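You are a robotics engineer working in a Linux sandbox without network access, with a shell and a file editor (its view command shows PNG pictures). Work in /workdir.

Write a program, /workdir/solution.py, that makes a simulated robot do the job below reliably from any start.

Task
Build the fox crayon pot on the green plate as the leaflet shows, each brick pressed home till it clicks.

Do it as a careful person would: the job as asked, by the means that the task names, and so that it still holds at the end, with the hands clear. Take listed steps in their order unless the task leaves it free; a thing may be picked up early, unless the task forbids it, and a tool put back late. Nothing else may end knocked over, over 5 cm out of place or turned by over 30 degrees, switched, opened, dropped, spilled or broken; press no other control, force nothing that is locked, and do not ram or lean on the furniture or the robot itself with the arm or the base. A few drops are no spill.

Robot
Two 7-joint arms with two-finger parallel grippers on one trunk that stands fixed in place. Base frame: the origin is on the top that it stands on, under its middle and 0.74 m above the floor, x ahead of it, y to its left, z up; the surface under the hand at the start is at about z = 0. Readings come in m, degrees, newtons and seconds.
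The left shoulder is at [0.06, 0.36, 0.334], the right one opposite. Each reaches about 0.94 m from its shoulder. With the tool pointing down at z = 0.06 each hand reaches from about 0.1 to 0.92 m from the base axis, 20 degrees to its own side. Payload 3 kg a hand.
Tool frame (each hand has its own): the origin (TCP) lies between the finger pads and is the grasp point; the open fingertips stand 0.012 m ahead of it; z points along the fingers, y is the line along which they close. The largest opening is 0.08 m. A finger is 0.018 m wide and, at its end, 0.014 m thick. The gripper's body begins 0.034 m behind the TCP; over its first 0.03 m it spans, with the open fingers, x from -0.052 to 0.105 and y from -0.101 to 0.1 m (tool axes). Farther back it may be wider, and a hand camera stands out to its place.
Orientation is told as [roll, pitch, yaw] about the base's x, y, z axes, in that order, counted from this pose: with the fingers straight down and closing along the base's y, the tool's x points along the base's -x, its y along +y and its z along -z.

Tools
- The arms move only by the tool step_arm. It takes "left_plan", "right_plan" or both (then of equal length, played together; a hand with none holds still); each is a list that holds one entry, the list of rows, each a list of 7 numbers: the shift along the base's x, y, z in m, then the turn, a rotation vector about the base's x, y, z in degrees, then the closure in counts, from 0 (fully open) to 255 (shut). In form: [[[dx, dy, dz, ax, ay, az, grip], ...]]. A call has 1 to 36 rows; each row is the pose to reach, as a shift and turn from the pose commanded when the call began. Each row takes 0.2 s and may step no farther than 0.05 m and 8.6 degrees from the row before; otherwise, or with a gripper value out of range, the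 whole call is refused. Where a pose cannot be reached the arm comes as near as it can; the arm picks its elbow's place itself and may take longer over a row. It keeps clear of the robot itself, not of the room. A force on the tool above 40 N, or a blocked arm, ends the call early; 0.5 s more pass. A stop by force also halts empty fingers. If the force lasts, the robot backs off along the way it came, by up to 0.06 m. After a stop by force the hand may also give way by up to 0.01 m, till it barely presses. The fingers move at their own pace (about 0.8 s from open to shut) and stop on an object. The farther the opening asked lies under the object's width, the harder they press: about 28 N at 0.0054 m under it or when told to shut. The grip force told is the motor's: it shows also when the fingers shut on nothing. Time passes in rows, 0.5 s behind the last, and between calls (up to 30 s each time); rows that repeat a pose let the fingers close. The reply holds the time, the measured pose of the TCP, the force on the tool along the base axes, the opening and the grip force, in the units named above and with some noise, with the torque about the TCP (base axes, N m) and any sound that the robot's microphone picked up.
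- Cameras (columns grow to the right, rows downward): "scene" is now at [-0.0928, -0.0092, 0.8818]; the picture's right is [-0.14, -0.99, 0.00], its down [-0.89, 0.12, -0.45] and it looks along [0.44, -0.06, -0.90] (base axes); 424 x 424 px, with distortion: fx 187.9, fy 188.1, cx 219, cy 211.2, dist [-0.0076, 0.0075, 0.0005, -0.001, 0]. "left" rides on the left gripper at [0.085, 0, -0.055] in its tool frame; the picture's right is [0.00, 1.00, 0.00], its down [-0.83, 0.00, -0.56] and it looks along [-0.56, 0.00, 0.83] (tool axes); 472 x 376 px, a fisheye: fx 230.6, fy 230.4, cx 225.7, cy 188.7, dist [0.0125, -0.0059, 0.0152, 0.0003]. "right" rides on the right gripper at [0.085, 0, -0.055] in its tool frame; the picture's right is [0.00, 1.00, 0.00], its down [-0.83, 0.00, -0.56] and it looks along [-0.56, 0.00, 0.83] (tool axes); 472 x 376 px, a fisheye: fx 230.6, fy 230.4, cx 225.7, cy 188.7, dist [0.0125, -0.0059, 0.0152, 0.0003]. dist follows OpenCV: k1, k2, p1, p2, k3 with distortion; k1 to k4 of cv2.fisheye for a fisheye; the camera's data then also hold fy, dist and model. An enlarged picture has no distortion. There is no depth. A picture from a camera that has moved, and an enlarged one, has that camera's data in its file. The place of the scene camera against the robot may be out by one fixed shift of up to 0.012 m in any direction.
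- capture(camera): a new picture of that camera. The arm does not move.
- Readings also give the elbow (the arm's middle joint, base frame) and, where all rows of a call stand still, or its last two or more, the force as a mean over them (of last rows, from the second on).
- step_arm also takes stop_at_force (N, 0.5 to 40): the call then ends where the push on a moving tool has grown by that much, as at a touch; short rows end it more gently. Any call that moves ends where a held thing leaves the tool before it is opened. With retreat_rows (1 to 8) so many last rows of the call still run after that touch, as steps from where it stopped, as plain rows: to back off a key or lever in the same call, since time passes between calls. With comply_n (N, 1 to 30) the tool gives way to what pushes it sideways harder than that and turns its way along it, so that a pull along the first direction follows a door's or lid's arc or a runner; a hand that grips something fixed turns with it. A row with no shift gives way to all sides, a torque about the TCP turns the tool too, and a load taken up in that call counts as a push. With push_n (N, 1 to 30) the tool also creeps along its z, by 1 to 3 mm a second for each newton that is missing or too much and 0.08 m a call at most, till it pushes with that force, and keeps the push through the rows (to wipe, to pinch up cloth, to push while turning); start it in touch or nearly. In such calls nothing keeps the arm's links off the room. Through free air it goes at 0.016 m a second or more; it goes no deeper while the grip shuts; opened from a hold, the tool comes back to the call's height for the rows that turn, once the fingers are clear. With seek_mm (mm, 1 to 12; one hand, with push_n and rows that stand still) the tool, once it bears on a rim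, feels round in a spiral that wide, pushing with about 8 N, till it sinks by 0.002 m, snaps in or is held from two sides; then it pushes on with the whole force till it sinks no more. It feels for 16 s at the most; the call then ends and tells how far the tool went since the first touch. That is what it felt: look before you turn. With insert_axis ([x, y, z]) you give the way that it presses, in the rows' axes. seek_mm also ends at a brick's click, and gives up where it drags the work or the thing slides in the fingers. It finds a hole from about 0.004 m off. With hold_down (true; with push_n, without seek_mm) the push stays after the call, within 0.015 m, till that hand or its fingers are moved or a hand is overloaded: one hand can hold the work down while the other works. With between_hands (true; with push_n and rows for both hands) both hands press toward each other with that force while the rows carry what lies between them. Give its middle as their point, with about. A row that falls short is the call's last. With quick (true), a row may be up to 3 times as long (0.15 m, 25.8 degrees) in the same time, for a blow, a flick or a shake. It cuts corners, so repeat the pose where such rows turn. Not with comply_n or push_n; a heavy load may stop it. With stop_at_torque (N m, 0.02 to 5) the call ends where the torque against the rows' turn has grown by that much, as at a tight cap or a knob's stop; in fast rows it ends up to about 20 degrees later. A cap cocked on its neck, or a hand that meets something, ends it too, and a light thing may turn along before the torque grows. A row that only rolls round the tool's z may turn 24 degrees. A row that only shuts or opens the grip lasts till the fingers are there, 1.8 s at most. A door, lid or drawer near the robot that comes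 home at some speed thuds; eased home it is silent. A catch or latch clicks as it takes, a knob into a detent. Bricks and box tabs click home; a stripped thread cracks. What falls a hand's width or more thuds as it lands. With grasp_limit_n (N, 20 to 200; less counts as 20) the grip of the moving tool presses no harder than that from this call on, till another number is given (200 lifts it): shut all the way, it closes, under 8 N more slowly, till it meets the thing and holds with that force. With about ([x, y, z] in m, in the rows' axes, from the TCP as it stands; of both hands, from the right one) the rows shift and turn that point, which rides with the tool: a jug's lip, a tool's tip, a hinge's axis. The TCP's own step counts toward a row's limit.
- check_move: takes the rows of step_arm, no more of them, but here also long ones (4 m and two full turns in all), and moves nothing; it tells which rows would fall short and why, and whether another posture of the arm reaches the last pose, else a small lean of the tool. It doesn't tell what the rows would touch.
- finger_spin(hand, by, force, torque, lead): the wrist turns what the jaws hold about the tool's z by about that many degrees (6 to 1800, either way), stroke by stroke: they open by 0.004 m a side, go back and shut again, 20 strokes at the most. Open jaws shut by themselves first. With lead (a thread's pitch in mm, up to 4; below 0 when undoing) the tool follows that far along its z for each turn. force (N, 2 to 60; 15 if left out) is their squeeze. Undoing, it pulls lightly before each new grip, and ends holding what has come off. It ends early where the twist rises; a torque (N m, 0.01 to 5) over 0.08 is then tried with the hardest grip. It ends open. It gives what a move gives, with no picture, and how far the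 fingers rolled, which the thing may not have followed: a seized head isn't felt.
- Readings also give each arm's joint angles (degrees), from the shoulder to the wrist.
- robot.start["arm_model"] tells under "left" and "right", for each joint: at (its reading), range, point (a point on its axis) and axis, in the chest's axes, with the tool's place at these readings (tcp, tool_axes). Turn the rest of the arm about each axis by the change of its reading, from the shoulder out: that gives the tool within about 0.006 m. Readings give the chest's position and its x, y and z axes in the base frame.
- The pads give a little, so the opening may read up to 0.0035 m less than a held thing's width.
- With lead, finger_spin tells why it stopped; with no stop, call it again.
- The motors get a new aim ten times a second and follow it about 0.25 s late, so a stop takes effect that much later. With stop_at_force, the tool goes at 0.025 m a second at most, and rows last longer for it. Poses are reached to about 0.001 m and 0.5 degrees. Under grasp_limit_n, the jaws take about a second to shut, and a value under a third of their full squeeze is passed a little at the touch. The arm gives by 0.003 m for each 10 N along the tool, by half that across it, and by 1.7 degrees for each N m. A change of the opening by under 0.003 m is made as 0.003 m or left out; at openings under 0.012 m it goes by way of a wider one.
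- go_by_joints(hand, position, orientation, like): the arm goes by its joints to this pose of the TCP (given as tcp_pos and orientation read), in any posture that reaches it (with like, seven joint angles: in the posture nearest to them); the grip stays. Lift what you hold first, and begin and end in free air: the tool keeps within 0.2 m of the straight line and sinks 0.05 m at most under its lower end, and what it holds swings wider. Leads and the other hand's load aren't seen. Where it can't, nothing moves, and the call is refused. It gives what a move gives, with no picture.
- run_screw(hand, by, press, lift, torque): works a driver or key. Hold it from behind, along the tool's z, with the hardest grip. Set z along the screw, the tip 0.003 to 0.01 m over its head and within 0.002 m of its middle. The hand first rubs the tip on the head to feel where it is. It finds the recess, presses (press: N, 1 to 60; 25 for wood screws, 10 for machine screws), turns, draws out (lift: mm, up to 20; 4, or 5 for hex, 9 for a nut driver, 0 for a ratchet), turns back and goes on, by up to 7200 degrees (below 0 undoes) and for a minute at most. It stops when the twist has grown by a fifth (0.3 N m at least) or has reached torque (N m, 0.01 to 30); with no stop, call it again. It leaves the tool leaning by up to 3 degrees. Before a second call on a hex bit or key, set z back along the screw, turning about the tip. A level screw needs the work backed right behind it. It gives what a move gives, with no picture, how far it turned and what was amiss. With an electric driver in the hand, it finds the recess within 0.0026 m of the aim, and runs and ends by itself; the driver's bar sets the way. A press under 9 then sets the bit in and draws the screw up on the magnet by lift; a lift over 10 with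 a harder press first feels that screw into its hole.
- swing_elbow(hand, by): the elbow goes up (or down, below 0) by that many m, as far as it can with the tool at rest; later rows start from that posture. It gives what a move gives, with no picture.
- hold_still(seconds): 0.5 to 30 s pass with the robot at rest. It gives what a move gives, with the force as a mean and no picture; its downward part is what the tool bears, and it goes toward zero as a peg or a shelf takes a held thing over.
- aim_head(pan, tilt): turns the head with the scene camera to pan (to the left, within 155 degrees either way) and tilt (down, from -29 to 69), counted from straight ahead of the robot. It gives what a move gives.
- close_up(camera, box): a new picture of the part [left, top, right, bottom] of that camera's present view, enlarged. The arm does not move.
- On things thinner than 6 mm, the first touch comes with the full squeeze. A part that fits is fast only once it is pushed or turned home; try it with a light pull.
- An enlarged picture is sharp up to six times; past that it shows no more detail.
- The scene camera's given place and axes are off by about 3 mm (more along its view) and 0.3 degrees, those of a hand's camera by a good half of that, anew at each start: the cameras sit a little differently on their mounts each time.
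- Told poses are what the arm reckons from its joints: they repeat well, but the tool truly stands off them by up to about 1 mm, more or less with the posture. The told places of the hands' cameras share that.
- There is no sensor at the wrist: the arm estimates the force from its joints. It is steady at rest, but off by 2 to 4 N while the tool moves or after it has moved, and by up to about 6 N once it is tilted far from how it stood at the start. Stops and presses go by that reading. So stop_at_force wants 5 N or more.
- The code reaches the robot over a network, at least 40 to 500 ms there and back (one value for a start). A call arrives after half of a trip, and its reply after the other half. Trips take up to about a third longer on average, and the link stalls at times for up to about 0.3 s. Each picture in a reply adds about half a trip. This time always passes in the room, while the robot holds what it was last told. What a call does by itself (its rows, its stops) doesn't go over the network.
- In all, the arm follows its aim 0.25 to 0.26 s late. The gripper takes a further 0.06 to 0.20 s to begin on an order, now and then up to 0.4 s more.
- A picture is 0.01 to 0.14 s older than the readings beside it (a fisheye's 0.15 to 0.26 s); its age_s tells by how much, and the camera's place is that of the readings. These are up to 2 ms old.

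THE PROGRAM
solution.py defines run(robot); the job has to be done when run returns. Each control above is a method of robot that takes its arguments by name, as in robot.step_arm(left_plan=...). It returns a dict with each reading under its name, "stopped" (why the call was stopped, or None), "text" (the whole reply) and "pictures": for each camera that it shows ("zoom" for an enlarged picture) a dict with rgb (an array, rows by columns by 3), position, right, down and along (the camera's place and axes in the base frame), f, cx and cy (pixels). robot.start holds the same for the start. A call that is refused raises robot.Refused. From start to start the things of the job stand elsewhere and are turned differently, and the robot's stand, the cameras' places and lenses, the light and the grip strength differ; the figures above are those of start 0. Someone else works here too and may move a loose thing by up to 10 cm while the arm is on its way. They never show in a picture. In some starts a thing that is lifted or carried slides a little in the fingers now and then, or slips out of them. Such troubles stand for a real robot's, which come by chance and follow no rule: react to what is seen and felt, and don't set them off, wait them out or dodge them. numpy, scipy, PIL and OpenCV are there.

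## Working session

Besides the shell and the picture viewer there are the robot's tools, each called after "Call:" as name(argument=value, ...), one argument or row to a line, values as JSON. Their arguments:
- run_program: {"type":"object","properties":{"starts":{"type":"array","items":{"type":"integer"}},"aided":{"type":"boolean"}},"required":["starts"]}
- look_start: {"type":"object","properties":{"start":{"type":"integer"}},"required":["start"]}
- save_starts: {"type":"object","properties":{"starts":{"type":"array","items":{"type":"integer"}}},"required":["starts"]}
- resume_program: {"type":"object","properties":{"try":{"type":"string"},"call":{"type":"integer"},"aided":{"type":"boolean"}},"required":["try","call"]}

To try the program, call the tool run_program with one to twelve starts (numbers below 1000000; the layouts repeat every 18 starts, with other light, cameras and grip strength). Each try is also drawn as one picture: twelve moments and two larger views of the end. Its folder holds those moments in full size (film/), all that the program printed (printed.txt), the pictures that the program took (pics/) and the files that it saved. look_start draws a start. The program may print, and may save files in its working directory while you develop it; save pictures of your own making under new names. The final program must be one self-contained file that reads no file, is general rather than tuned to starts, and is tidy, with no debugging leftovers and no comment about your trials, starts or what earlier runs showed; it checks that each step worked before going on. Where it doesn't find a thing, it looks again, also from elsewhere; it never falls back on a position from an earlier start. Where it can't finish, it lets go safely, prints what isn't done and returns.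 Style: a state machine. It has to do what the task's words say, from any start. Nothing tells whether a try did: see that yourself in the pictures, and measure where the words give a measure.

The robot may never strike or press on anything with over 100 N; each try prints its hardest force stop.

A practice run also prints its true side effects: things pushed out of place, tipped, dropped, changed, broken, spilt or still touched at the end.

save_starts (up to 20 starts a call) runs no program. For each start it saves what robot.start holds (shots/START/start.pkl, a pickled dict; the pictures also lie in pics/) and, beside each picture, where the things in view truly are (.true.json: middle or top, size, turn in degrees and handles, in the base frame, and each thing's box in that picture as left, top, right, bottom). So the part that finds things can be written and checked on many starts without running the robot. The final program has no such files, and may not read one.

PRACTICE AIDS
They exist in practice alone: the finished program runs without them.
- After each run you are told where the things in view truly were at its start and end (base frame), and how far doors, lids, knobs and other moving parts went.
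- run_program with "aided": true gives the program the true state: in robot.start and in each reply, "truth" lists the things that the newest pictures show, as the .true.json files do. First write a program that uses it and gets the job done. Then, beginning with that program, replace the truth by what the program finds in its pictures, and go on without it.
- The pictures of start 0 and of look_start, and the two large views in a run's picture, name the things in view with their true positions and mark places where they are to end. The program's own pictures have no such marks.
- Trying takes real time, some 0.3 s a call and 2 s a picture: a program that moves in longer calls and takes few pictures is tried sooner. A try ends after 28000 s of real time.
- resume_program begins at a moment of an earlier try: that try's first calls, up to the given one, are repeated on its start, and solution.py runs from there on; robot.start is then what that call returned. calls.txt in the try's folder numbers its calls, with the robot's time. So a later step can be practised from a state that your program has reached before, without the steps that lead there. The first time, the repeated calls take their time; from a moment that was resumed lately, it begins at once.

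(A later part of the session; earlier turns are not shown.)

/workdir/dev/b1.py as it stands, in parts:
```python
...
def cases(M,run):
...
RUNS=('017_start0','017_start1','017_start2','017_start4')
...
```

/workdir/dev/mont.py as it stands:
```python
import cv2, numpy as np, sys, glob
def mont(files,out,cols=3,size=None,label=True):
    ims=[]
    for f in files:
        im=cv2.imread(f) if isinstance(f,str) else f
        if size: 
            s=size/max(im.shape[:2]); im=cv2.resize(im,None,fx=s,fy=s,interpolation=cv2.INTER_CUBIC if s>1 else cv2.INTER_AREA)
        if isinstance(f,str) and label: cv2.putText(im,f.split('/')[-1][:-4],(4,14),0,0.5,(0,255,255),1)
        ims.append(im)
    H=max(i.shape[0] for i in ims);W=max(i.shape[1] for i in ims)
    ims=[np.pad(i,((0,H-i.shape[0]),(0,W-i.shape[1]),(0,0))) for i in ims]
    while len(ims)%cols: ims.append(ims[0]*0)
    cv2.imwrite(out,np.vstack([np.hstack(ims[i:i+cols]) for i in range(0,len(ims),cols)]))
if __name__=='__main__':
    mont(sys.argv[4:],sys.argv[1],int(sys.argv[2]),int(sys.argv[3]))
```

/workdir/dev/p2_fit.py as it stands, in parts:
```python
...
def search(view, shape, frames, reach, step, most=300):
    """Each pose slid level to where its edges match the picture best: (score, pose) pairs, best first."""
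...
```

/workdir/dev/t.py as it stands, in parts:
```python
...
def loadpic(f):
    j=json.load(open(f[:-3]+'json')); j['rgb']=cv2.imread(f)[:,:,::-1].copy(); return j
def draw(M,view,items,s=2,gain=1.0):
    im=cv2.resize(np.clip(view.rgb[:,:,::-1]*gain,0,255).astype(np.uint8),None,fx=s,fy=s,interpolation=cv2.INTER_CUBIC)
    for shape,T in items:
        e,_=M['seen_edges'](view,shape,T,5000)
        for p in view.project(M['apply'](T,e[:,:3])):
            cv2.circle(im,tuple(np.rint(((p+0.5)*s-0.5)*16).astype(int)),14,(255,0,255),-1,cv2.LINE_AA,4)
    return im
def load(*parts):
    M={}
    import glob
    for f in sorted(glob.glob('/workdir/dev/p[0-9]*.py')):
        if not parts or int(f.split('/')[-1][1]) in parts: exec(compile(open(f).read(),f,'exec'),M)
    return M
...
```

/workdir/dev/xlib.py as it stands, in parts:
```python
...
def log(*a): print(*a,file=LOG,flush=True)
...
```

View /workdir/runs/018_start19/film.png

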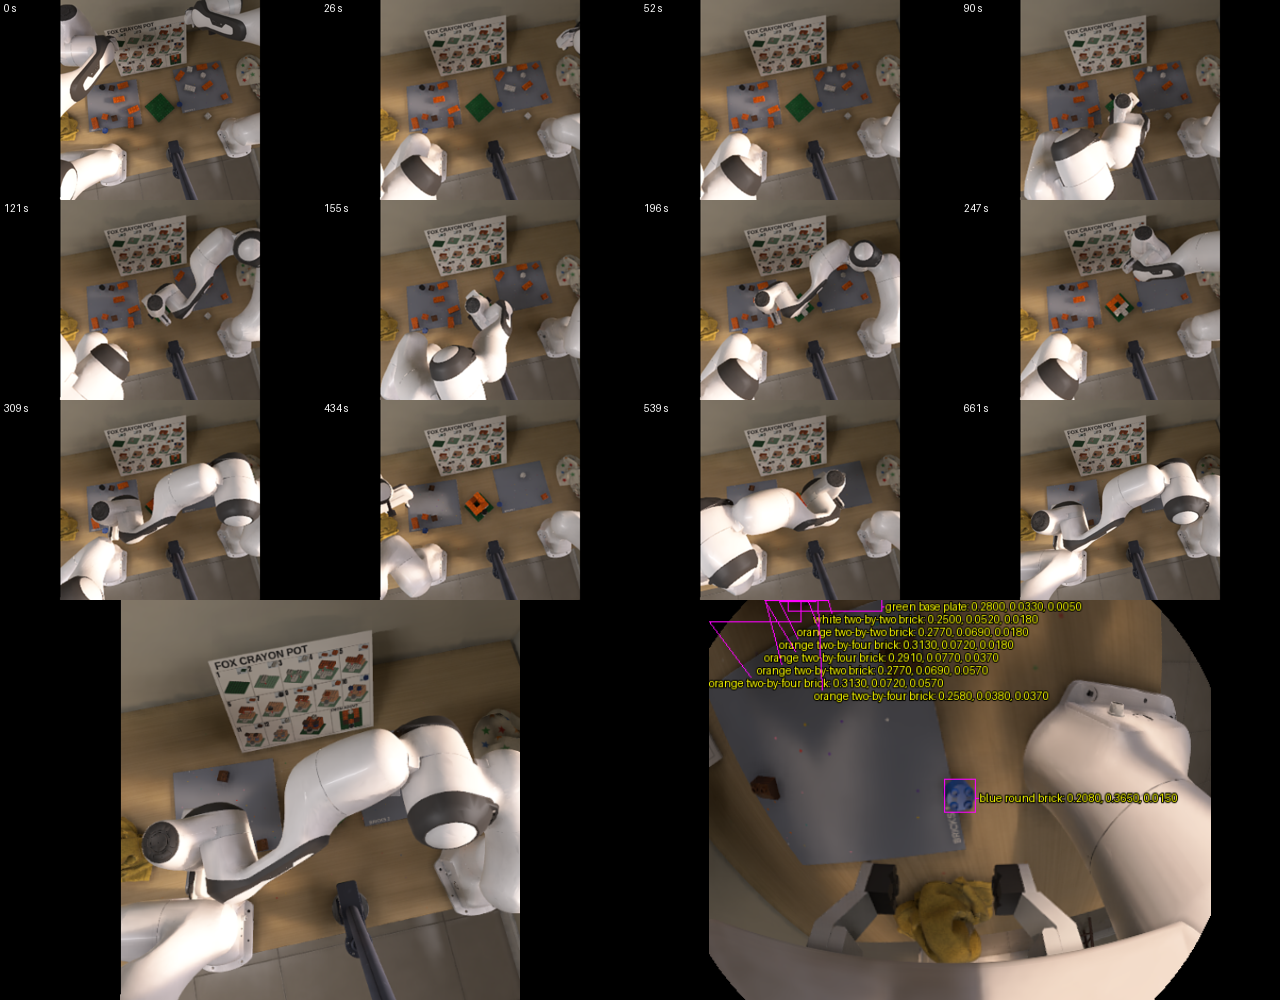

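```bash
cd /workdir && python3 - <<'E'
import json,glob,numpy as np
for d in range(8):
    t=json.load(open(f'shots/{d}/pics/000_scene.true.json'))['things']
    out=[]
    for o in t:
        p=o['centre']
        if 'plate' in o['name']: pl=(p[:2],o['yaw'])
        if 'brick' not in o['name'] and 'plate' not in o['name']:
            if d<2: print('   ',o['name'],p,o['size'])
            continue
        dl=np.hypot(p[0]-0.06,p[1]-0.36); dr=np.hypot(p[0]-0.06,p[1]+0.36)
        out.append((round(float(min(dl,dr)),3),round(p[0],2),round(p[1],2)))
    print(d,len(out),pl,sorted(out)[:4])
E
sed -n 344,352p runs/018_start19/log.txt | cut -c1-300
```

```text
0 16 ([0.398, -0.04], -22.0) [(0.193, 0.24, -0.42), (0.194, 0.24, 0.29), (0.205, 0.26, -0.33), (0.221, 0.22, 0.21)]
1 16 ([0.278, 0.03], 120.0) [(0.165, 0.17, -0.24), (0.201, 0.26, -0.36), (0.21, 0.26, 0.42), (0.221, 0.22, 0.21)]
2 16 ([0.37, 0.087], -92.0) [(0.177, 0.23, 0.34), (0.209, 0.23, -0.23), (0.212, 0.25, 0.26), (0.245, 0.3, 0.38)]
3 16 ([0.34, 0.167], -87.0) [(0.169, 0.23, 0.37), (0.206, 0.22, -0.23), (0.246, 0.2, 0.56), (0.263, 0.31, 0.45)]
4 16 ([0.39, -0.009], 179.0) [(0.218, 0.26, 0.27), (0.257, 0.32, 0.33), (0.263, 0.32, -0.31), (0.265, 0.24, 0.16)]
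5 16 ([0.358, -0.061], -153.0) [(0.151, 0.11, -0.22), (0.161, 0.21, -0.41), (0.191, 0.25, -0.35), (0.248, 0.21, 0.16)]
6 16 ([0.358, 0.159], 151.0) [(0.178, 0.23, 0.39), (0.203, 0.26, 0.33), (0.208, 0.23, 0.48), (0.218, 0.22, -0.21)]
7 16 ([0.362, 0.021], 111.0) [(0.161, 0.22, -0.33), (0.199, 0.25, 0.3), (0.241, 0.17, -0.15), (0.241, 0.25, 0.22)]
> choose 761s
> inspect 764s
       578.7 right [0.2086, 0.2966, 0.1697] miss 38.4 F [-1.4, 0.7, 0.5] w 0.0496   [40.5, 41.5, 44.2, 96.1, -33.6, 56.6, 21.8]
inspect [('blue', 'round', '(211.46 366.63 4.14) y74.63 t(-14.31 -4.94)', np.float64(0.79))]
> choose 770s
   check right (215.87 361.48 28.80) y-12.27 t(-16.55 13.12) 5 right hand would fall short: row 1, 2, 3, 4, 5 (row 1: the arm would meet the other arm; short by 0.032 m and 31.0 degrees; another posture of the arm reaches the last po
       580.4 right [0.2085, 0.2971, 0.1885] miss 842.8 F [-0.8, -0.9, -0.3] w 0.0496   [40.0, 40.0, 45.1, 95.7, -32.4, 58.2, 21.1]
   check left (278.50 303.11 27.97) y-178.14 t(-24.56 -0.44) 5 left hand would fall short: row 2, 3, 4, 5 (row 2: the arm would meet the other arm; short by 0.067 m and 4.0 degrees; no clear posture reaches the last pose from here; i
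> grasp 772s
```

```bash
cd /workdir && grep -n -B5 -A7 "left the tool" runs/018_start20/log.txt | cut -c1-260; grep -c "left the tool" runs/01[78]_*/log.txt; cat runs/018_start20/printed.txt | head
```

```text
357-> grasp 785s
358-grasp left MOVES blue round hold (2.20 2.20 22.12) y-135.00 t(10.55 10.55) w 31.7 open 47.7 stretch 0.467 wind -0
359-   close (170.91 -207.07 -0.52) y11.24 t(0.22 0.36) 0.88 [-0.1  0.2 -0.8]
360-> set_down 791s
361-set_down (228.21 -235.16 7.00) y45.00 t(0.00 0.00)
362:       613.9 left [0.228, -0.2315, 0.0433] miss 0.0 F [0.9, 0.6, 1.6] w 0.0  stopped in row 3 (left hand): the held thing left the tool; the commanded pose is now the measured one 
363-> choose 798s
364-      elbow left [-0.075, 0.6181, 0.4819] [0.3794, 0.55, 0.4001]
365-> inspect 803s
366-inspect [('blue', 'round', '(223.92 -249.91 3.33) y58.90 t(1.90 3.40)', np.float64(0.83))]
367-> choose 806s
368-> grasp 806s
369-grasp right MOVES blue round hold (5.07 0.00 22.88) y0.00 t(25.00 0.00) w 31.7 open 47.7 stretch 0.236 wind -21
--
435-> choose 965s
436-> grasp 966s
437-grasp right builds white round hold (0.00 0.00 20.20) y0.00 t(0.00 0.00) w 31.7 open 47.7 stretch 0.307 wind -9
438-   close (437.50 -323.10 5.49) y41.76 t(-0.30 -0.19) 0.89 [-0.   0.5  0.7]
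439-> carry 973s
440:       754.7 right [0.4313, -0.0924, 0.118] miss 0.0 F [-1.2, -1.5, -0.9] w 0.0 thud stopped in row 10 (right hand): the held thing left the tool; the commanded pose is now the measured one 
441-> look_for_lost 975s
442-LOST [ 0.4313 -0.0924  0.0192]
443-> choose 980s
444-> grasp 980s
445-grasp right builds white round hold (0.00 0.00 20.20) y0.00 t(0.00 0.00) w 31.7 open 47.7 stretch 0.345 wind -18
446-   close (430.25 -162.54 5.32) y54.80 t(-0.37 -0.20) 0.89 [-0.4  0.9  1.2]
447-> carry 986s
runs/017_start0/log.txt:0
runs/017_start1/log.txt:0
runs/017_start2/log.txt:0
runs/017_start4/log.txt:0
runs/018_start19/log.txt:0
runs/018_start20/log.txt:2
runs/018_start3/log.txt:0
runs/018_start5/log.txt:0
runs/018_start6/log.txt:0
runs/018_start7/log.txt:0
Not sure: the finished pot could not be made out in the last look.
The fox crayon pot is built.
```

```bash
cd /workdir && python3 - <<'E'
import re,glob
import numpy as np
# in-hand slide statistics: first measure after grasp versus planned hold, and changes between measures
for f in sorted(glob.glob('runs/01[78]_*/log.txt')):
    out=[];hold=None;last=None
    for l in open(f):
        if l.startswith('grasp '): last=None
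        if l.startswith('> verify'): last='x'
        m=re.search(r'measure ([\d.]+) [\d.]+ rel .* held \((\S+) (\S+) (\S+)\) y(\S+) t\((\S+) (\S+)\)',l)
        if m and last is not 'x' and float(m.group(1))>0.6:
            v=np.array([float(x) for x in m.groups()[1:]])
            if last is not None:
                d=v-last
                if np.abs(d[:3]).max()>1.0 or np.abs(d[4:]).max()>2.5: out.append(np.round(d,1).tolist())
            last=v
    print(f,out)
E
```

```text
runs/017_start0/log.txt []
runs/017_start1/log.txt [[2.2, 1.3, -0.3, -0.6, -8.3, -1.8]]
runs/017_start2/log.txt []
runs/017_start4/log.txt []
runs/018_start19/log.txt []
runs/018_start20/log.txt []
runs/018_start3/log.txt []
runs/018_start5/log.txt []
runs/018_start6/log.txt []
runs/018_start7/log.txt [[-1.1, 0.1, 0.1, 0.1, 0.4, -0.1], [0.4, -0.0, -1.4, -0.1, -1.0, 0.1], [0.1, -0.3, 0.2, 0.8, -11.4, 0.2]]<stdin>:10: SyntaxWarning: "is not" with 'str' literal. Did you mean "!="?
```

```bash
cd /workdir/dev && cat b1.py | head -70; cat b3.py | head -30; cat b5.py; cat t.py ed.py
```

```text
import re,glob,sys,pickle
from t import *
NUM=r'\((-?[\d.]+) (-?[\d.]+) (-?[\d.]+)\) y(-?[\d.]+) t\((-?[\d.]+) (-?[\d.]+)\)'
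def P(M,g):
    x,y,z,yaw,a,b=map(float,g); T=M['pose']((x/1e3,y/1e3,z/1e3),yaw); return M['moved'](T,turn=(-b,a,0))
def cases(M,run):
    zs=sorted(glob.glob(f'/workdir/runs/{run}/pics/*zoom.png'),key=lambda f:int(f.split('/')[-1].split('_')[0])); L=open(f'/workdir/runs/{run}/log.txt').read().split('\n')
    i=7; out=[]; count=0; state=''; kind=None; mounts=[]
    for n,l in enumerate(L):
        if l.startswith('> '): state=l.split()[1]
        if l.startswith('survey'): out+=[dict(type='survey',f=f) for f in zs[i:i+24]]; i+=24
        elif l.startswith('inspect'):
            m=re.search(r"'(\w+)', '(\w+)', '"+NUM,l)
            if m: out.append(dict(type='inspect',f=zs[i],colour=m[1],kind=m[2],T=P(M,m.groups()[2:])))
            i+=1
        elif l.startswith('grasp'): colour,kind=l.split()[3:5]
        elif l.startswith('   close'): out.append(dict(type='close',f=zs[i],colour=colour,kind=kind,T=P(M,re.findall(NUM,l)[0]))); i+=1
        elif l.startswith('   measure'):
            g=re.findall(NUM,l); done=L[n+1].startswith('DONE')
            out.append(dict(type='done' if done else state,f=zs[i],colour=colour,kind=kind,count=count,rel=P(M,g[0]),work=P(M,g[2]))); i+=1
        elif l.startswith('DONE'): count+=1
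    return out
def bench(M,runs,kinds=None):
    rng=np.random.default_rng(1); res=[]
    for run in runs:
        for c in cases(M,run):
            if c['type']!='done' or (kinds and c['kind'] not in kinds): continue
            slot=M['MODEL'][c['count']]; shape=M['SHAPES'][c['kind']]; ws=M['work_shape'](c['count'])
            v=M['View'](loadpic(c['f'])); seat=c['work']@slot.frame
            v.screens=ws.solids_at(c['work']) if M.get('SCREEN') else []
            errs=[]
            for k in range(3):
                g=M['moved'](seat,rng.uniform(-.002,.002,3),rng.uniform(-3,3,3))
                F,s=M['locate'](v,shape,g,0.003); errs.append((F,s))
            _,bad=M['locate'](v,shape,M['moved'](seat,(0.008,0.007,0.002),(0,0,20)),0.001)
            v.screens=shape.solids_at(seat)
            W,sw=M['locate'](v,ws,M['moved'](c['work'],rng.uniform(-.002,.002,3),rng.uniform(-1,1,3)),0.005,enough=0.65)
            e=[np.linalg.inv(W@slot.frame)@F for F,s in errs]
            res.append((run,c['count'],c['colour'],c['kind'],[np.hypot(*x[:2,3])*1e3 for x in e],[x[2,3]*1e3 for x in e],[np.linalg.norm(M['turn_between'](np.eye(4),x)) for x in e],[s for F,s in errs],bad,sw))
    return res
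def report(res,every=False):
    from collections import defaultdict
    G=defaultdict(list)
    for r in res:
        G[r[2],r[3]].append(r)
        if every: print(r[:4],*[np.round(x,2) for x in r[4:]])
    for k,rs in sorted(G.items()):
        a=lambda i:np.concatenate([np.atleast_1d(r[i]) for r in rs])
        print('%-20s n%2d xy %.2f/%.2f z %.2f/%.2f ang %.2f/%.2f score %.2f/%.2f bad %.2f/%.2f work %.2f/%.2f'%(k[0]+k[1],len(rs),a(4).mean(),a(4).max(),a(5).mean(),np.abs(a(5)).max(),a(6).mean(),a(6).max(),a(7).mean(),a(7).min(),a(8).mean(),a(8).max(),a(9).mean(),a(9).min()))
RUNS=('017_start0','017_start1','017_start2','017_start4')
if __name__=='__main__':
    M=load(1,2,3); M['SCREEN']=len(sys.argv)>1; t=time.time(); report(bench(M,RUNS)); print(time.time()-t)
from b1 import *
M=load(1,2,3)
for run in RUNS:
    for c in cases(M,run):
        if c['type']=='close' and c['kind'] in('round','slope'):
            v=M['View'](loadpic(c['f'])); sh=M['SHAPES'][c['kind']]
            F,s=M['locate'](v,sh,c['T'],0.004,(-4,0,4),M['LOOSE'])
            print(run,c['colour'],ps(M,c['T']),'->',ps(M,F),'%.2f'%s)
from b1 import *
from collections import Counter
M=load(1,2,3)
for run in sys.argv[1:]:
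    t=time.time(); found=[]
    for c in [c for c in cases(M,run) if c['type']=='survey'][:24]:
        v=M['View'](loadpic(c['f']))
        found+=M['find_bricks'](v,lambda p:v.inside(v.project(p),8)&(p[:,0]<0.5))
    found=M['best_apart'](found)
    print(run,sorted(Counter(b.colour+b.kind for b in found).items()),'min score %.2f'%min(b.score for b in found),'%.0fs'%(time.time()-t))
import json,glob,sys,time
import numpy as np, cv2
sys.path.insert(0,'/workdir/dev')
from mont import mont
def loadpic(f):
    j=json.load(open(f[:-3]+'json')); j['rgb']=cv2.imread(f)[:,:,::-1].copy(); return j
def draw(M,view,items,s=2,gain=1.0):
    im=cv2.resize(np.clip(view.rgb[:,:,::-1]*gain,0,255).astype(np.uint8),None,fx=s,fy=s,interpolation=cv2.INTER_CUBIC)
    for shape,T in items:
        e,_=M['seen_edges'](view,shape,T,5000)
        for p in view.project(M['apply'](T,e[:,:3])):
            cv2.circle(im,tuple(np.rint(((p+0.5)*s-0.5)*16).astype(int)),14,(255,0,255),-1,cv2.LINE_AA,4)
    return im
def load(*parts):
    M={}
    import glob
    for f in sorted(glob.glob('/workdir/dev/p[0-9]*.py')):
        if not parts or int(f.split('/')[-1][1]) in parts: exec(compile(open(f).read(),f,'exec'),M)
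    return M
def ps(M,T): return '(%.2f %.2f %.2f) yaw %.2f tilt(%.2f %.2f)'%(*(T[:3,3]*1000),M['yaw_of'](T),np.degrees(T[0,2]),np.degrees(T[1,2]))
def sub(path, pairs):
    s=open(path).read()
    for a,b in pairs:
        assert s.count(a)==1,(path,a,s.count(a))
        s=s.replace(a,b)
    open(path,'w').write(s)
def between(path,a,b=None):
    s=open(path).read(); i=s.index(a); return s[i:s.index(b,i)] if b else s[i:]
```

```bash
cd /workdir/dev && export OMP_NUM_THREADS=1 OPENBLAS_NUM_THREADS=1; cat > b6.py <<'E'
from b1 import *
M=load(1,2,3)
def slope(lip,x0):
    x=M['PITCH']-M['PLAY'];H=M['BRICK_H']
    return M['Shape'](*M['prism']([(-x,0),(x,0),(x,lip),(x0,H),(-x,H)],x),M['stud_grid'](2,2,H)[:2],half=(x,x))
cs=[(run,c) for run in ('017_start4','018_start20','018_start6','018_start7','018_start5') for c in cases(M,run) if c['type']=='close' and c['kind']=='slope']
print(len(cs))
views=[M['View'](loadpic(c['f'])) for r,c in cs]
for lip in (0.004,0.005,0.006,0.007,0.008,0.009):
  for x0 in (0,):
    sh=slope(lip,x0); out=[]
    for v,(r,c) in zip(views,cs):
        F,s=M['locate'](v,sh,M['pose'](c['T'][:3,3],M['yaw_of'](c['T'])),0.004,(-4,0,4),M['LOOSE'],enough=0)
        out.append((M['match'](v,sh,F)[0],M['tilt_of'](F)))
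    print(lip,x0,np.round([o[0] for o in out],2),np.round([o[1] for o in out],1))
ims=[draw(M,v,[],1,1.6) for v in views[:8]]
for i,im in enumerate(ims): cv2.imwrite(f'/tmp/s{i}.png',im)
E
python3 b6.py; python3 mont.py /tmp/m.png 4 380 /tmp/s[0-7].png
```

```text
9
0.004 0 [0.96 0.68 0.91 0.79 0.91 0.86 0.84 0.82 0.84] [0.5 4.8 0.6 0.4 0.4 0.  0.8 1.9 0.5]
0.005 0 [0.92 0.8  0.87 0.81 0.89 0.85 0.84 0.88 0.81] [0.9 0.3 0.4 0.4 1.3 0.2 0.9 2.7 0.4]
0.006 0 [0.92 0.84 0.93 0.86 0.84 0.84 0.83 0.93 0.85] [0.1 0.6 1.3 0.8 3.6 0.1 1.  1.3 0.5]
0.007 0 [0.87 0.96 0.94 0.96 0.76 0.96 0.93 0.99 0.92] [0.4 0.4 0.2 0.3 2.8 0.1 0.6 0.1 0.2]
0.008 0 [0.84 0.87 0.87 0.86 0.92 0.88 0.93 0.91 0.86] [1.4 0.7 1.2 1.6 1.2 1.  1.4 1.  1.7]
0.009 0 [0.75 0.81 0.78 0.83 0.87 0.82 0.82 0.81 0.81] [3.  0.2 1.2 0.4 3.8 0.4 1.  2.7 1.2]
```

View /tmp/m.png

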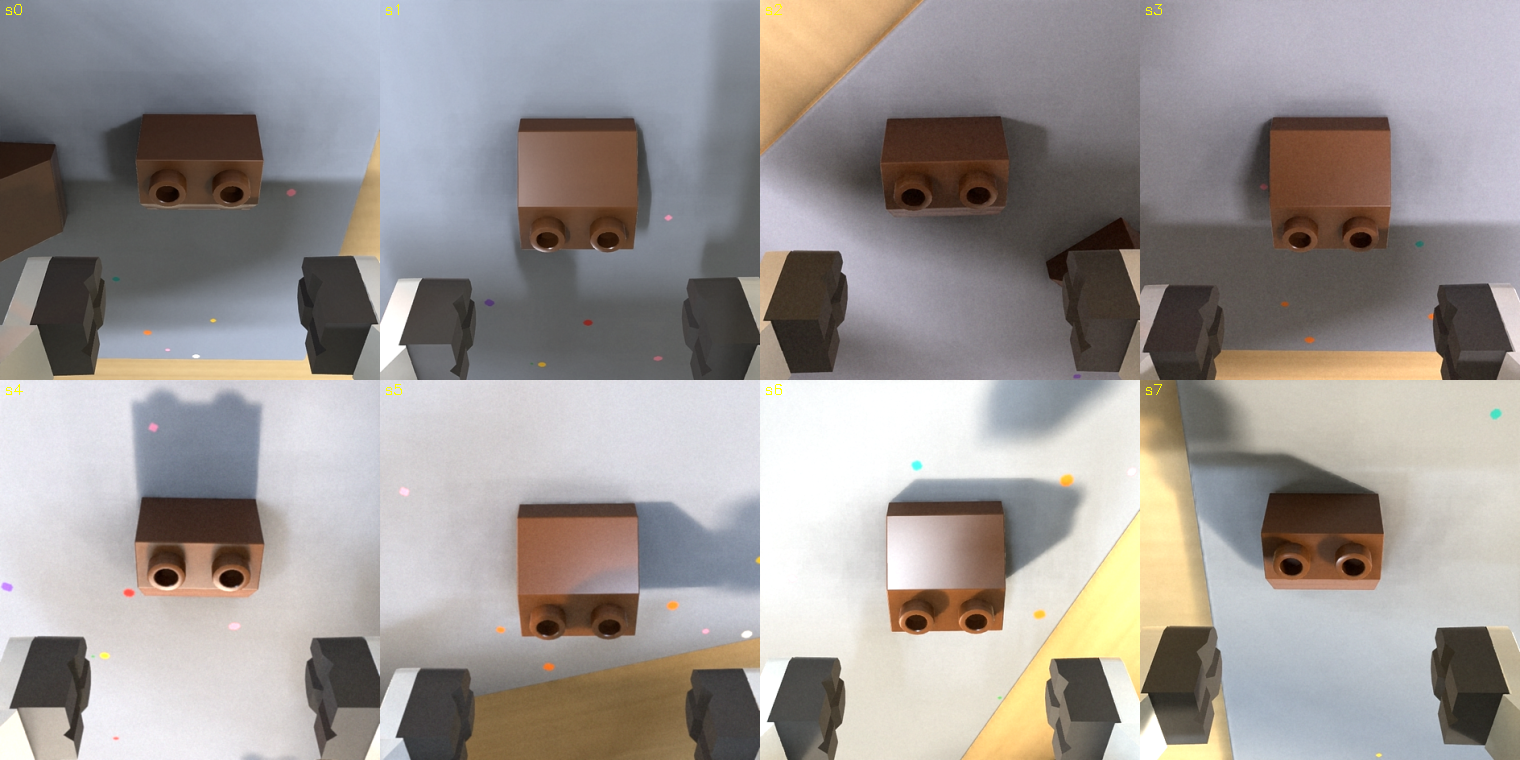

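```bash
cd /workdir/dev && export OMP_NUM_THREADS=1 OPENBLAS_NUM_THREADS=1; sed -i 's/for lip in (.*/for lip in (0.0064,0.0068,0.0070,0.0072,0.0075):/' b6.py && python3 b6.py
python3 - <<'E'
from b1 import *
M=load(1,2,3)
# colour statistics of round bricks in close/inspect/survey pictures
for run in RUNS+('018_start19','018_start20','018_start3','018_start5','018_start6','018_start7'):
    out=[]
    for c in cases(M,run):
        if c['type'] in('inspect',) and c['kind']=='round':
            try: v=M['View'](loadpic(c['f']))
            except Exception: continue
            inner,band=M['body_pixels'](v,M['SHAPES']['round'],c['T'])
            if inner.sum(): out.append((c['colour'],np.median(v.rgb[inner],0).astype(int).tolist(),np.median(v.rgb[band],0).astype(int).tolist()))
    print(run,out[:4])
E
```

```text
9
0.0064 0 [0.91 0.91 0.95 0.93 0.8  0.91 0.85 0.97 0.81] [0.2 0.8 0.8 0.9 2.  0.5 0.5 0.8 1.6]
0.0068 0 [0.89 0.95 0.95 0.96 0.78 0.96 0.91 0.99 0.9 ] [0.4 0.5 0.4 0.5 2.4 0.2 0.5 0.3 0.2]
0.007 0 [0.87 0.96 0.94 0.96 0.76 0.96 0.93 0.99 0.92] [0.4 0.4 0.2 0.3 2.8 0.1 0.6 0.1 0.2]
0.0072 0 [0.87 0.95 0.93 0.94 0.78 0.96 0.95 0.98 0.94] [0.5 0.1 0.2 0.3 4.  0.3 0.8 0.1 0.6]
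0.0075 0 [0.86 0.93 0.9  0.91 0.76 0.94 0.97 0.96 0.93] [0.7 0.6 0.6 0.8 4.4 0.6 1.  0.4 1.2]
017_start0 [('black', [39, 41, 44], [127, 138, 155]), ('blue', [60, 89, 165], [126, 136, 153]), ('blue', [25, 56, 124], [99, 107, 120]), ('blue', [34, 54, 105], [99, 96, 84])]
017_start1 [('black', [36, 34, 31], [116, 115, 110])]
017_start2 [('black', [21, 19, 18], [76, 76, 78]), ('blue', [32, 43, 72], [95, 76, 51]), ('blue', [28, 48, 87], [91, 89, 89]), ('blue', [42, 61, 111], [99, 99, 101])]
017_start4 [('black', [30, 31, 31], [106, 112, 125]), ('blue', [67, 89, 155], [118, 125, 139]), ('blue', [28, 59, 129], [108, 115, 128]), ('blue', [24, 40, 81], [91, 80, 62])]
018_start19 [('black', [22, 20, 19], [82, 74, 74]), ('blue', [14, 22, 46], [55, 48, 38]), ('blue', [73, 86, 129], [121, 106, 96]), ('blue', [74, 87, 129], [119, 106, 96])]
018_start20 [('black', [32, 29, 29], [107, 105, 113]), ('blue', [56, 76, 138], [123, 120, 128]), ('blue', [25, 53, 113], [106, 103, 113]), ('blue', [30, 49, 96], [123, 98, 70])]
018_start3 [('black', [38, 36, 37], [120, 122, 132])]
018_start5 [('black', [31, 31, 31], [108, 113, 124]), ('blue', [22, 42, 86], [71, 73, 78]), ('blue', [63, 80, 129], [138, 138, 125]), ('blue', [61, 77, 124], [132, 132, 120])]
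018_start6 [('black', [35, 34, 33], [131, 131, 135]), ('blue', [15, 27, 53], [76, 60, 39]), ('blue', [37, 71, 139], [130, 131, 139]), ('white', [116, 114, 111], [66, 69, 75])]
018_start7 [('black', [28, 27, 26], [103, 104, 104]), ('blue', [24, 48, 95], [87, 90, 93]), ('blue', [32, 74, 145], [131, 135, 140]), ('blue', [58, 59, 71], [90, 76, 52])]
```

```bash
cd /workdir && grep -n "pop" runs/01[78]_*/log.txt | cut -c1-200 | head; grep -c "BACK OFF" runs/01[78]_*/log.txt; grep -c "> tamp" runs/01[78]_*/log.txt;  grep -c "MOVES" runs/01[78]_*/log.txt; grep -h "DONE" runs/01[78]_*/log.txt | awk '{print $(NF-1)}' | sort | uniq -c; grep -h "stopped" runs/018_*/log.txt | sed -E 's/.*stopped/stopped/; s/[0-9.]+/N/g' | sort | uniq -c | sort -rn | cut -c1-200
```

```text
runs/017_start4/log.txt:468:       722.4 left [0.379, -0.047, 0.0836] miss 0.1 F [0.9, 1.7, 0.8] w 0.0308 pop  
runs/017_start0/log.txt:1
runs/017_start1/log.txt:1
runs/017_start2/log.txt:0
runs/017_start4/log.txt:1
runs/018_start19/log.txt:0
runs/018_start20/log.txt:0
runs/018_start3/log.txt:1
runs/018_start5/log.txt:1
runs/018_start6/log.txt:0
runs/018_start7/log.txt:0
runs/017_start0/log.txt:5
runs/017_start1/log.txt:0
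runs/017_start2/log.txt:3
runs/017_start4/log.txt:2
runs/018_start19/log.txt:1
runs/018_start20/log.txt:3
runs/018_start3/log.txt:2
runs/018_start5/log.txt:1
runs/018_start6/log.txt:5
runs/018_start7/log.txt:2
runs/017_start0/log.txt:15
runs/017_start1/log.txt:1
runs/017_start2/log.txt:4
runs/017_start4/log.txt:8
runs/018_start19/log.txt:2
runs/018_start20/log.txt:4
runs/018_start3/log.txt:0
runs/018_start5/log.txt:2
runs/018_start6/log.txt:1
runs/018_start7/log.txt:5
    164 clicked
      4 stopped in row N (right hand): the arm was blocked (forearm on something outside); the commanded pose is now the measured one 
      4 stopped in row N (left hand): the force on the tool passed its limit at N N (the readings are from after the stop); the commanded pose is now the mea 
      1 stopped in row N (right hand): the held thing left the tool; the commanded pose is now the measured one 
      1 stopped in row N (right hand): the force on the tool passed its limit at N N (the readings are from after the stop); the commanded pose is now the me 
      1 stopped in row N (right hand): the force on the tool passed its limit at N N (the readings are from after the stop) (forearm on the other arm); the c 
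      1 stopped in row N (right hand): the arm was blocked (forearm on the other arm); the commanded pose is now the measured one 
      1 stopped in row N (left hand): the held thing left the tool; the commanded pose is now the measured one 
```

```bash
cd /workdir && for r in 018_start3 018_start5 018_start6; do echo == $r; grep -n -B12 -A8 "BACK OFF" runs/$r/log.txt | cut -c1-200 | head -30; done; echo; grep -n -B3 -A9 "> tamp" runs/018_start6/log.txt | cut -c1-170 | head -60
```

```text
== 018_start3
187-inspect [('orange', 'long', '(446.09 -180.52 4.94) y148.06 t(-0.08 -0.08)', np.float64(0.87))]
188-> choose 409s
189-> grasp 409s
190-grasp left builds orange long hold (0.00 0.00 20.20) y180.00 t(0.00 0.00) w 31.7 open 47.7 stretch 0.585 wind 68
191-   close (446.47 -180.68 5.35) y148.20 t(-0.09 -0.05) 0.94 [ 0.4 -0.2  0.4]
192-> carry 416s
193-   measure 0.86 0.82 rel (-0.90 0.55 34.11) y-0.28 t(-0.06 -0.08) held (0.05 0.01 -19.56) y179.91 t(-0.00 0.17) work (338.42 167.51 0.31) y-87.70 t(0.14 -0.01)
194-> enter 422s
195-   measure 0.90 0.84 rel (-0.59 -0.25 8.28) y0.18 t(-0.17 -0.08) held (-0.21 0.04 -19.11) y179.87 t(0.15 0.18) work (338.54 167.33 0.41) y-87.70 t(0.18 0.00)
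196-       329.6 left [0.3697, 0.1995, 0.0492] miss 3.8 F [-4.3, -1.0, 14.0] w 0.0309   
197-   measure 0.88 0.87 rel (0.00 0.84 4.16) y0.26 t(0.18 0.16) held (-0.34 0.41 -19.08) y179.87 t(0.02 0.03) work (338.54 167.59 0.41) y-87.79 t(0.11 -0.00)
198-> back_off 429s
199:   BACK OFF
200-   measure 0.90 0.83 rel (-0.12 1.06 12.29) y0.03 t(0.26 0.10) held (-0.26 -0.06 -19.25) y179.77 t(-0.10 0.04) work (338.41 167.31 0.27) y-87.65 t(0.15 0.04)
201-> carry 436s
202-   measure 0.85 0.81 rel (-1.98 0.39 33.00) y0.09 t(0.32 0.07) held (0.22 0.39 -19.56) y179.84 t(-0.17 0.00) work (338.39 167.79 0.32) y-87.65 t(0.15 -0.03)
203-> enter 438s
204-   measure 0.89 0.84 rel (-1.28 -0.14 8.29) y0.08 t(0.26 0.06) held (-0.20 0.41 -19.18) y179.80 t(-0.01 0.04) work (338.47 167.56 0.32) y-87.68 t(0.15 0.01)
205-       340.7 left [0.3692, 0.2007, 0.0484] miss 2.9 F [-3.2, 0.1, 12.5] w 0.0309   
206-   measure 0.89 0.86 rel (-0.21 -0.04 3.08) y-0.03 t(-0.06 0.05) held (-0.31 0.36 -19.46) y179.79 t(0.24 0.02) work (338.04 167.71 0.29) y-87.57 t(0.08 -0.02)
207-> press 447s
== 018_start5
74-inspect [('white', 'square', '(104.38 -216.58 0.09) y2.35 t(-0.07 0.25)', np.float64(0.93))]
75-> choose 178s
76-> grasp 179s
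77-grasp left builds white square hold (0.00 10.11 22.12) y-90.00 t(0.00 15.00) w 31.7 open 47.7 stretch 0.449 wind 43
78-   close (104.82 -216.76 -0.01) y2.14 t(0.01 0.15) 0.96 [ 0.4 -0.2 -0.1]
79-> carry 185s
80-   measure 0.89 0.86 rel (-0.57 1.42 34.38) y0.16 t(0.26 -0.18) held (4.14 -0.15 -24.53) y90.13 t(15.10 0.00) work (358.13 -60.86 0.10) y-63.08 t(-0.04 0.22)
81-> enter 193s
82-   measure 0.89 0.82 rel (0.27 1.70 8.40) y-0.10 t(-0.11 -0.04) held (4.44 0.21 -24.66) y90.17 t(15.02 0.02) work (358.05 -60.70 0.08) y-63.08 t(-0.03 0.19)
83-       172.3 left [0.3633, -0.1061, 0.0331] miss 3.3 F [-2.9, 1.8, 8.3] w 0.0307   
84-   measure 0.84 0.82 rel (-0.04 0.32 4.00) y-0.33 t(0.08 0.40) held (4.15 -0.05 -24.50) y90.00 t(14.99 0.12) work (358.24 -60.77 0.03) y-63.08 t(-0.03 0.19)
85-> back_off 203s
86:   BACK OFF
87-   measure 0.88 0.85 rel (-0.14 0.22 12.48) y-0.13 t(0.01 0.33) held (4.02 -0.04 -24.38) y90.18 t(14.98 0.03) work (358.16 -60.91 0.09) y-63.06 t(-0.03 0.22)
88-> carry 209s
89-   measure 0.91 0.86 rel (-0.11 1.28 35.31) y-0.20 t(0.01 0.39) held (4.23 0.13 -24.02) y90.08 t(14.94 0.02) work (358.15 -60.94 0.25) y-63.09 t(-0.03 0.24)
90-> enter 212s
91-   measure 0.87 0.84 rel (-0.32 1.34 7.99) y0.01 t(-0.33 0.06) held (4.32 0.21 -24.40) y90.32 t(14.80 -0.11) work (357.95 -60.69 0.10) y-63.07 t(-0.01 0.18)
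92-       184.3 left [0.363, -0.1059, 0.0322] miss 2.6 F [-0.6, 2.5, 4.3] w 0.0307   
93-   measure 0.82 0.85 rel (0.05 -0.58 3.00) y-0.08 t(0.27 -0.04) held (4.26 -0.26 -24.38) y90.19 t(14.82 0.01) work (358.78 -61.32 0.17) y-63.08 t(-0.02 0.18)
94-> press 221s
== 018_start6

137-> press 327s
138-> verify 344s
139-   measure 0.90 0.84 rel (-0.31 0.02 0.46) y-0.08 t(-1.33 -0.23) held (-13.42 0.22 -47.53) y179.76 t(1.35 0.12) work (358.36 159.22 -0.10) y-119.66 t(-0.01 -0.02)
140:> tamp 345s
141-       283.1 left [0.4086, 0.1494, 0.0419] miss 2.3 F [1.1, 2.5, 6.8] w 0.0 click  
142-> verify 356s
143-   measure 0.89 0.86 rel (-0.51 -0.01 -0.44) y-0.03 t(0.25 -0.29) held (0.97 -0.54 -56.20) y179.89 t(-0.38 0.29) work (357.92 159.38 0.13) y-119.68 t(0.10 -0.01)
144-DONE step 4: orange long brick at studs (3, 7) clicked 286.3
145-> choose 357s
146-> inspect 357s
147-inspect [('orange', 'long', '(369.00 -145.21 4.20) y-13.98 t(-0.72 0.06)', np.float64(0.87))]
148-> choose 361s
149-> grasp 362s
--
218-       426.7 right [0.4025, 0.1403, 0.0486] miss 3.2 F [-0.4, 0.1, -1.0] w 0.037   
219-> verify 538s
220-   measure 0.95 0.84 rel (0.10 -0.06 1.77) y-0.04 t(1.41 -0.26) held (-2.34 -0.30 -50.56) y0.25 t(-13.87 0.13) work (359.83 162.98 0.28) y-119.52 t(0.01 0.02)
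221:> tamp 539s
222-       435.6 right [0.3942, 0.1259, 0.0627] miss 3.5 F [-1.5, 0.2, 9.8] w 0.0   
223-       438.3 right [0.3941, 0.126, 0.0614] miss 2.2 F [-0.5, 1.7, 4.8] w 0.0 click  
224-> verify 553s
225-   measure 0.94 0.87 rel (0.48 -0.12 -0.32) y-0.01 t(-0.24 0.13) held (1.53 0.26 -55.84) y0.30 t(-0.39 0.27) work (360.18 164.12 -0.03) y-119.59 t(-0.15 0.02)
226-DONE step 6: orange long brick at studs (5, 7) clicked 441.4
227-> choose 554s
228-      elbow right [0.2902, -0.517, 0.505] [0.3824, -0.044, 0.2794]
229-       446.2 right [0.3824, -0.044, 0.2794] miss 0.0 F [-1.0, -1.0, -0.8] w 0.0504  stopped in row 10 (right hand): the arm was blocked (forearm on something outside)
230-> inspect 557s
--
300-       586.1 right [0.4008, 0.1399, 0.068] miss 4.0 F [0.7, 0.1, 9.9] w 0.0311   
301-> verify 731s
302-   measure 0.88 0.90 rel (1.21 -0.03 0.54) y-0.02 t(-2.05 -0.06) held (2.98 0.31 -51.26) y-0.17 t(13.51 0.13) work (358.20 162.06 -0.18) y-118.56 t(-0.14 0.13)
303:> tamp 732s
304-       599.1 right [0.4081, 0.1538, 0.0809] miss 2.8 F [-1.9, 1.6, 5.7] w 0.0   
305-       601.7 right [0.4084, 0.1542, 0.0806] miss 2.6 F [0.7, 2.2, 5.4] w 0.0 click  
306-> verify 746s
307-   measure 0.94 0.90 rel (0.58 -0.02 -0.41) y0.01 t(-0.18 0.19) held (1.07 -0.20 -55.69) y-0.12 t(-0.28 0.48) work (358.47 162.62 -0.04) y-118.54 t(-0.17 0.08)
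308-DONE step 8: orange long brick at studs (3, 7) clicked 604.9
309-> choose 748s
310-> inspect 748s
311-inspect [('orange', 'square', '(466.92 2.88 3.95) y0.71 t(-0.43 0.40)', np.float64(0.89))]
312-> choose 751s
--
373-> press 893s
374-> verify 898s
375-   measure 0.82 0.87 rel (0.13 0.17 2.61) y-0.22 t(0.29 0.23) held (-5.32 0.93 -57.79) y-44.89 t(0.28 0.06) work (360.28 163.94 0.08) y-118.47 t(-0.20 -0.04)
376:> tamp 900s
377-       739.7 right [0.3619, 0.2, 0.0805] miss 2.3 F [1.4, -0.2, 4.2] w 0.0 click  
378-> verify 913s
379-   measure 0.81 0.87 rel (0.25 0.33 -0.55) y-0.06 t(0.29 -0.01) held (0.86 -0.56 -55.65) y-44.91 t(0.24 -0.01) work (360.24 164.65 0.38) y-118.46 t(-0.21 -0.01)
380-DONE step 10: blue round brick at studs (2, 3) clicked 742.8
381-> choose 914s
382-> inspect 919s
383-inspect [('blue', 'round', '(253.80 551.44 4.85) y87.05 t(-0.85 -0.85)', np.float64(0.91))]
384-> choose 922s
385-> grasp 924s
--
393-> press 957s
394-> verify 963s
395-   measure 0.85 0.82 rel (-0.07 -0.19 2.12) y-0.14 t(-0.52 1.26) held (-4.94 0.46 -58.52) y45.21 t(-1.91 0.22) work (361.32 164.93 0.15) y-118.45 t(-0.08 0.08)
396:> tamp 964s
```

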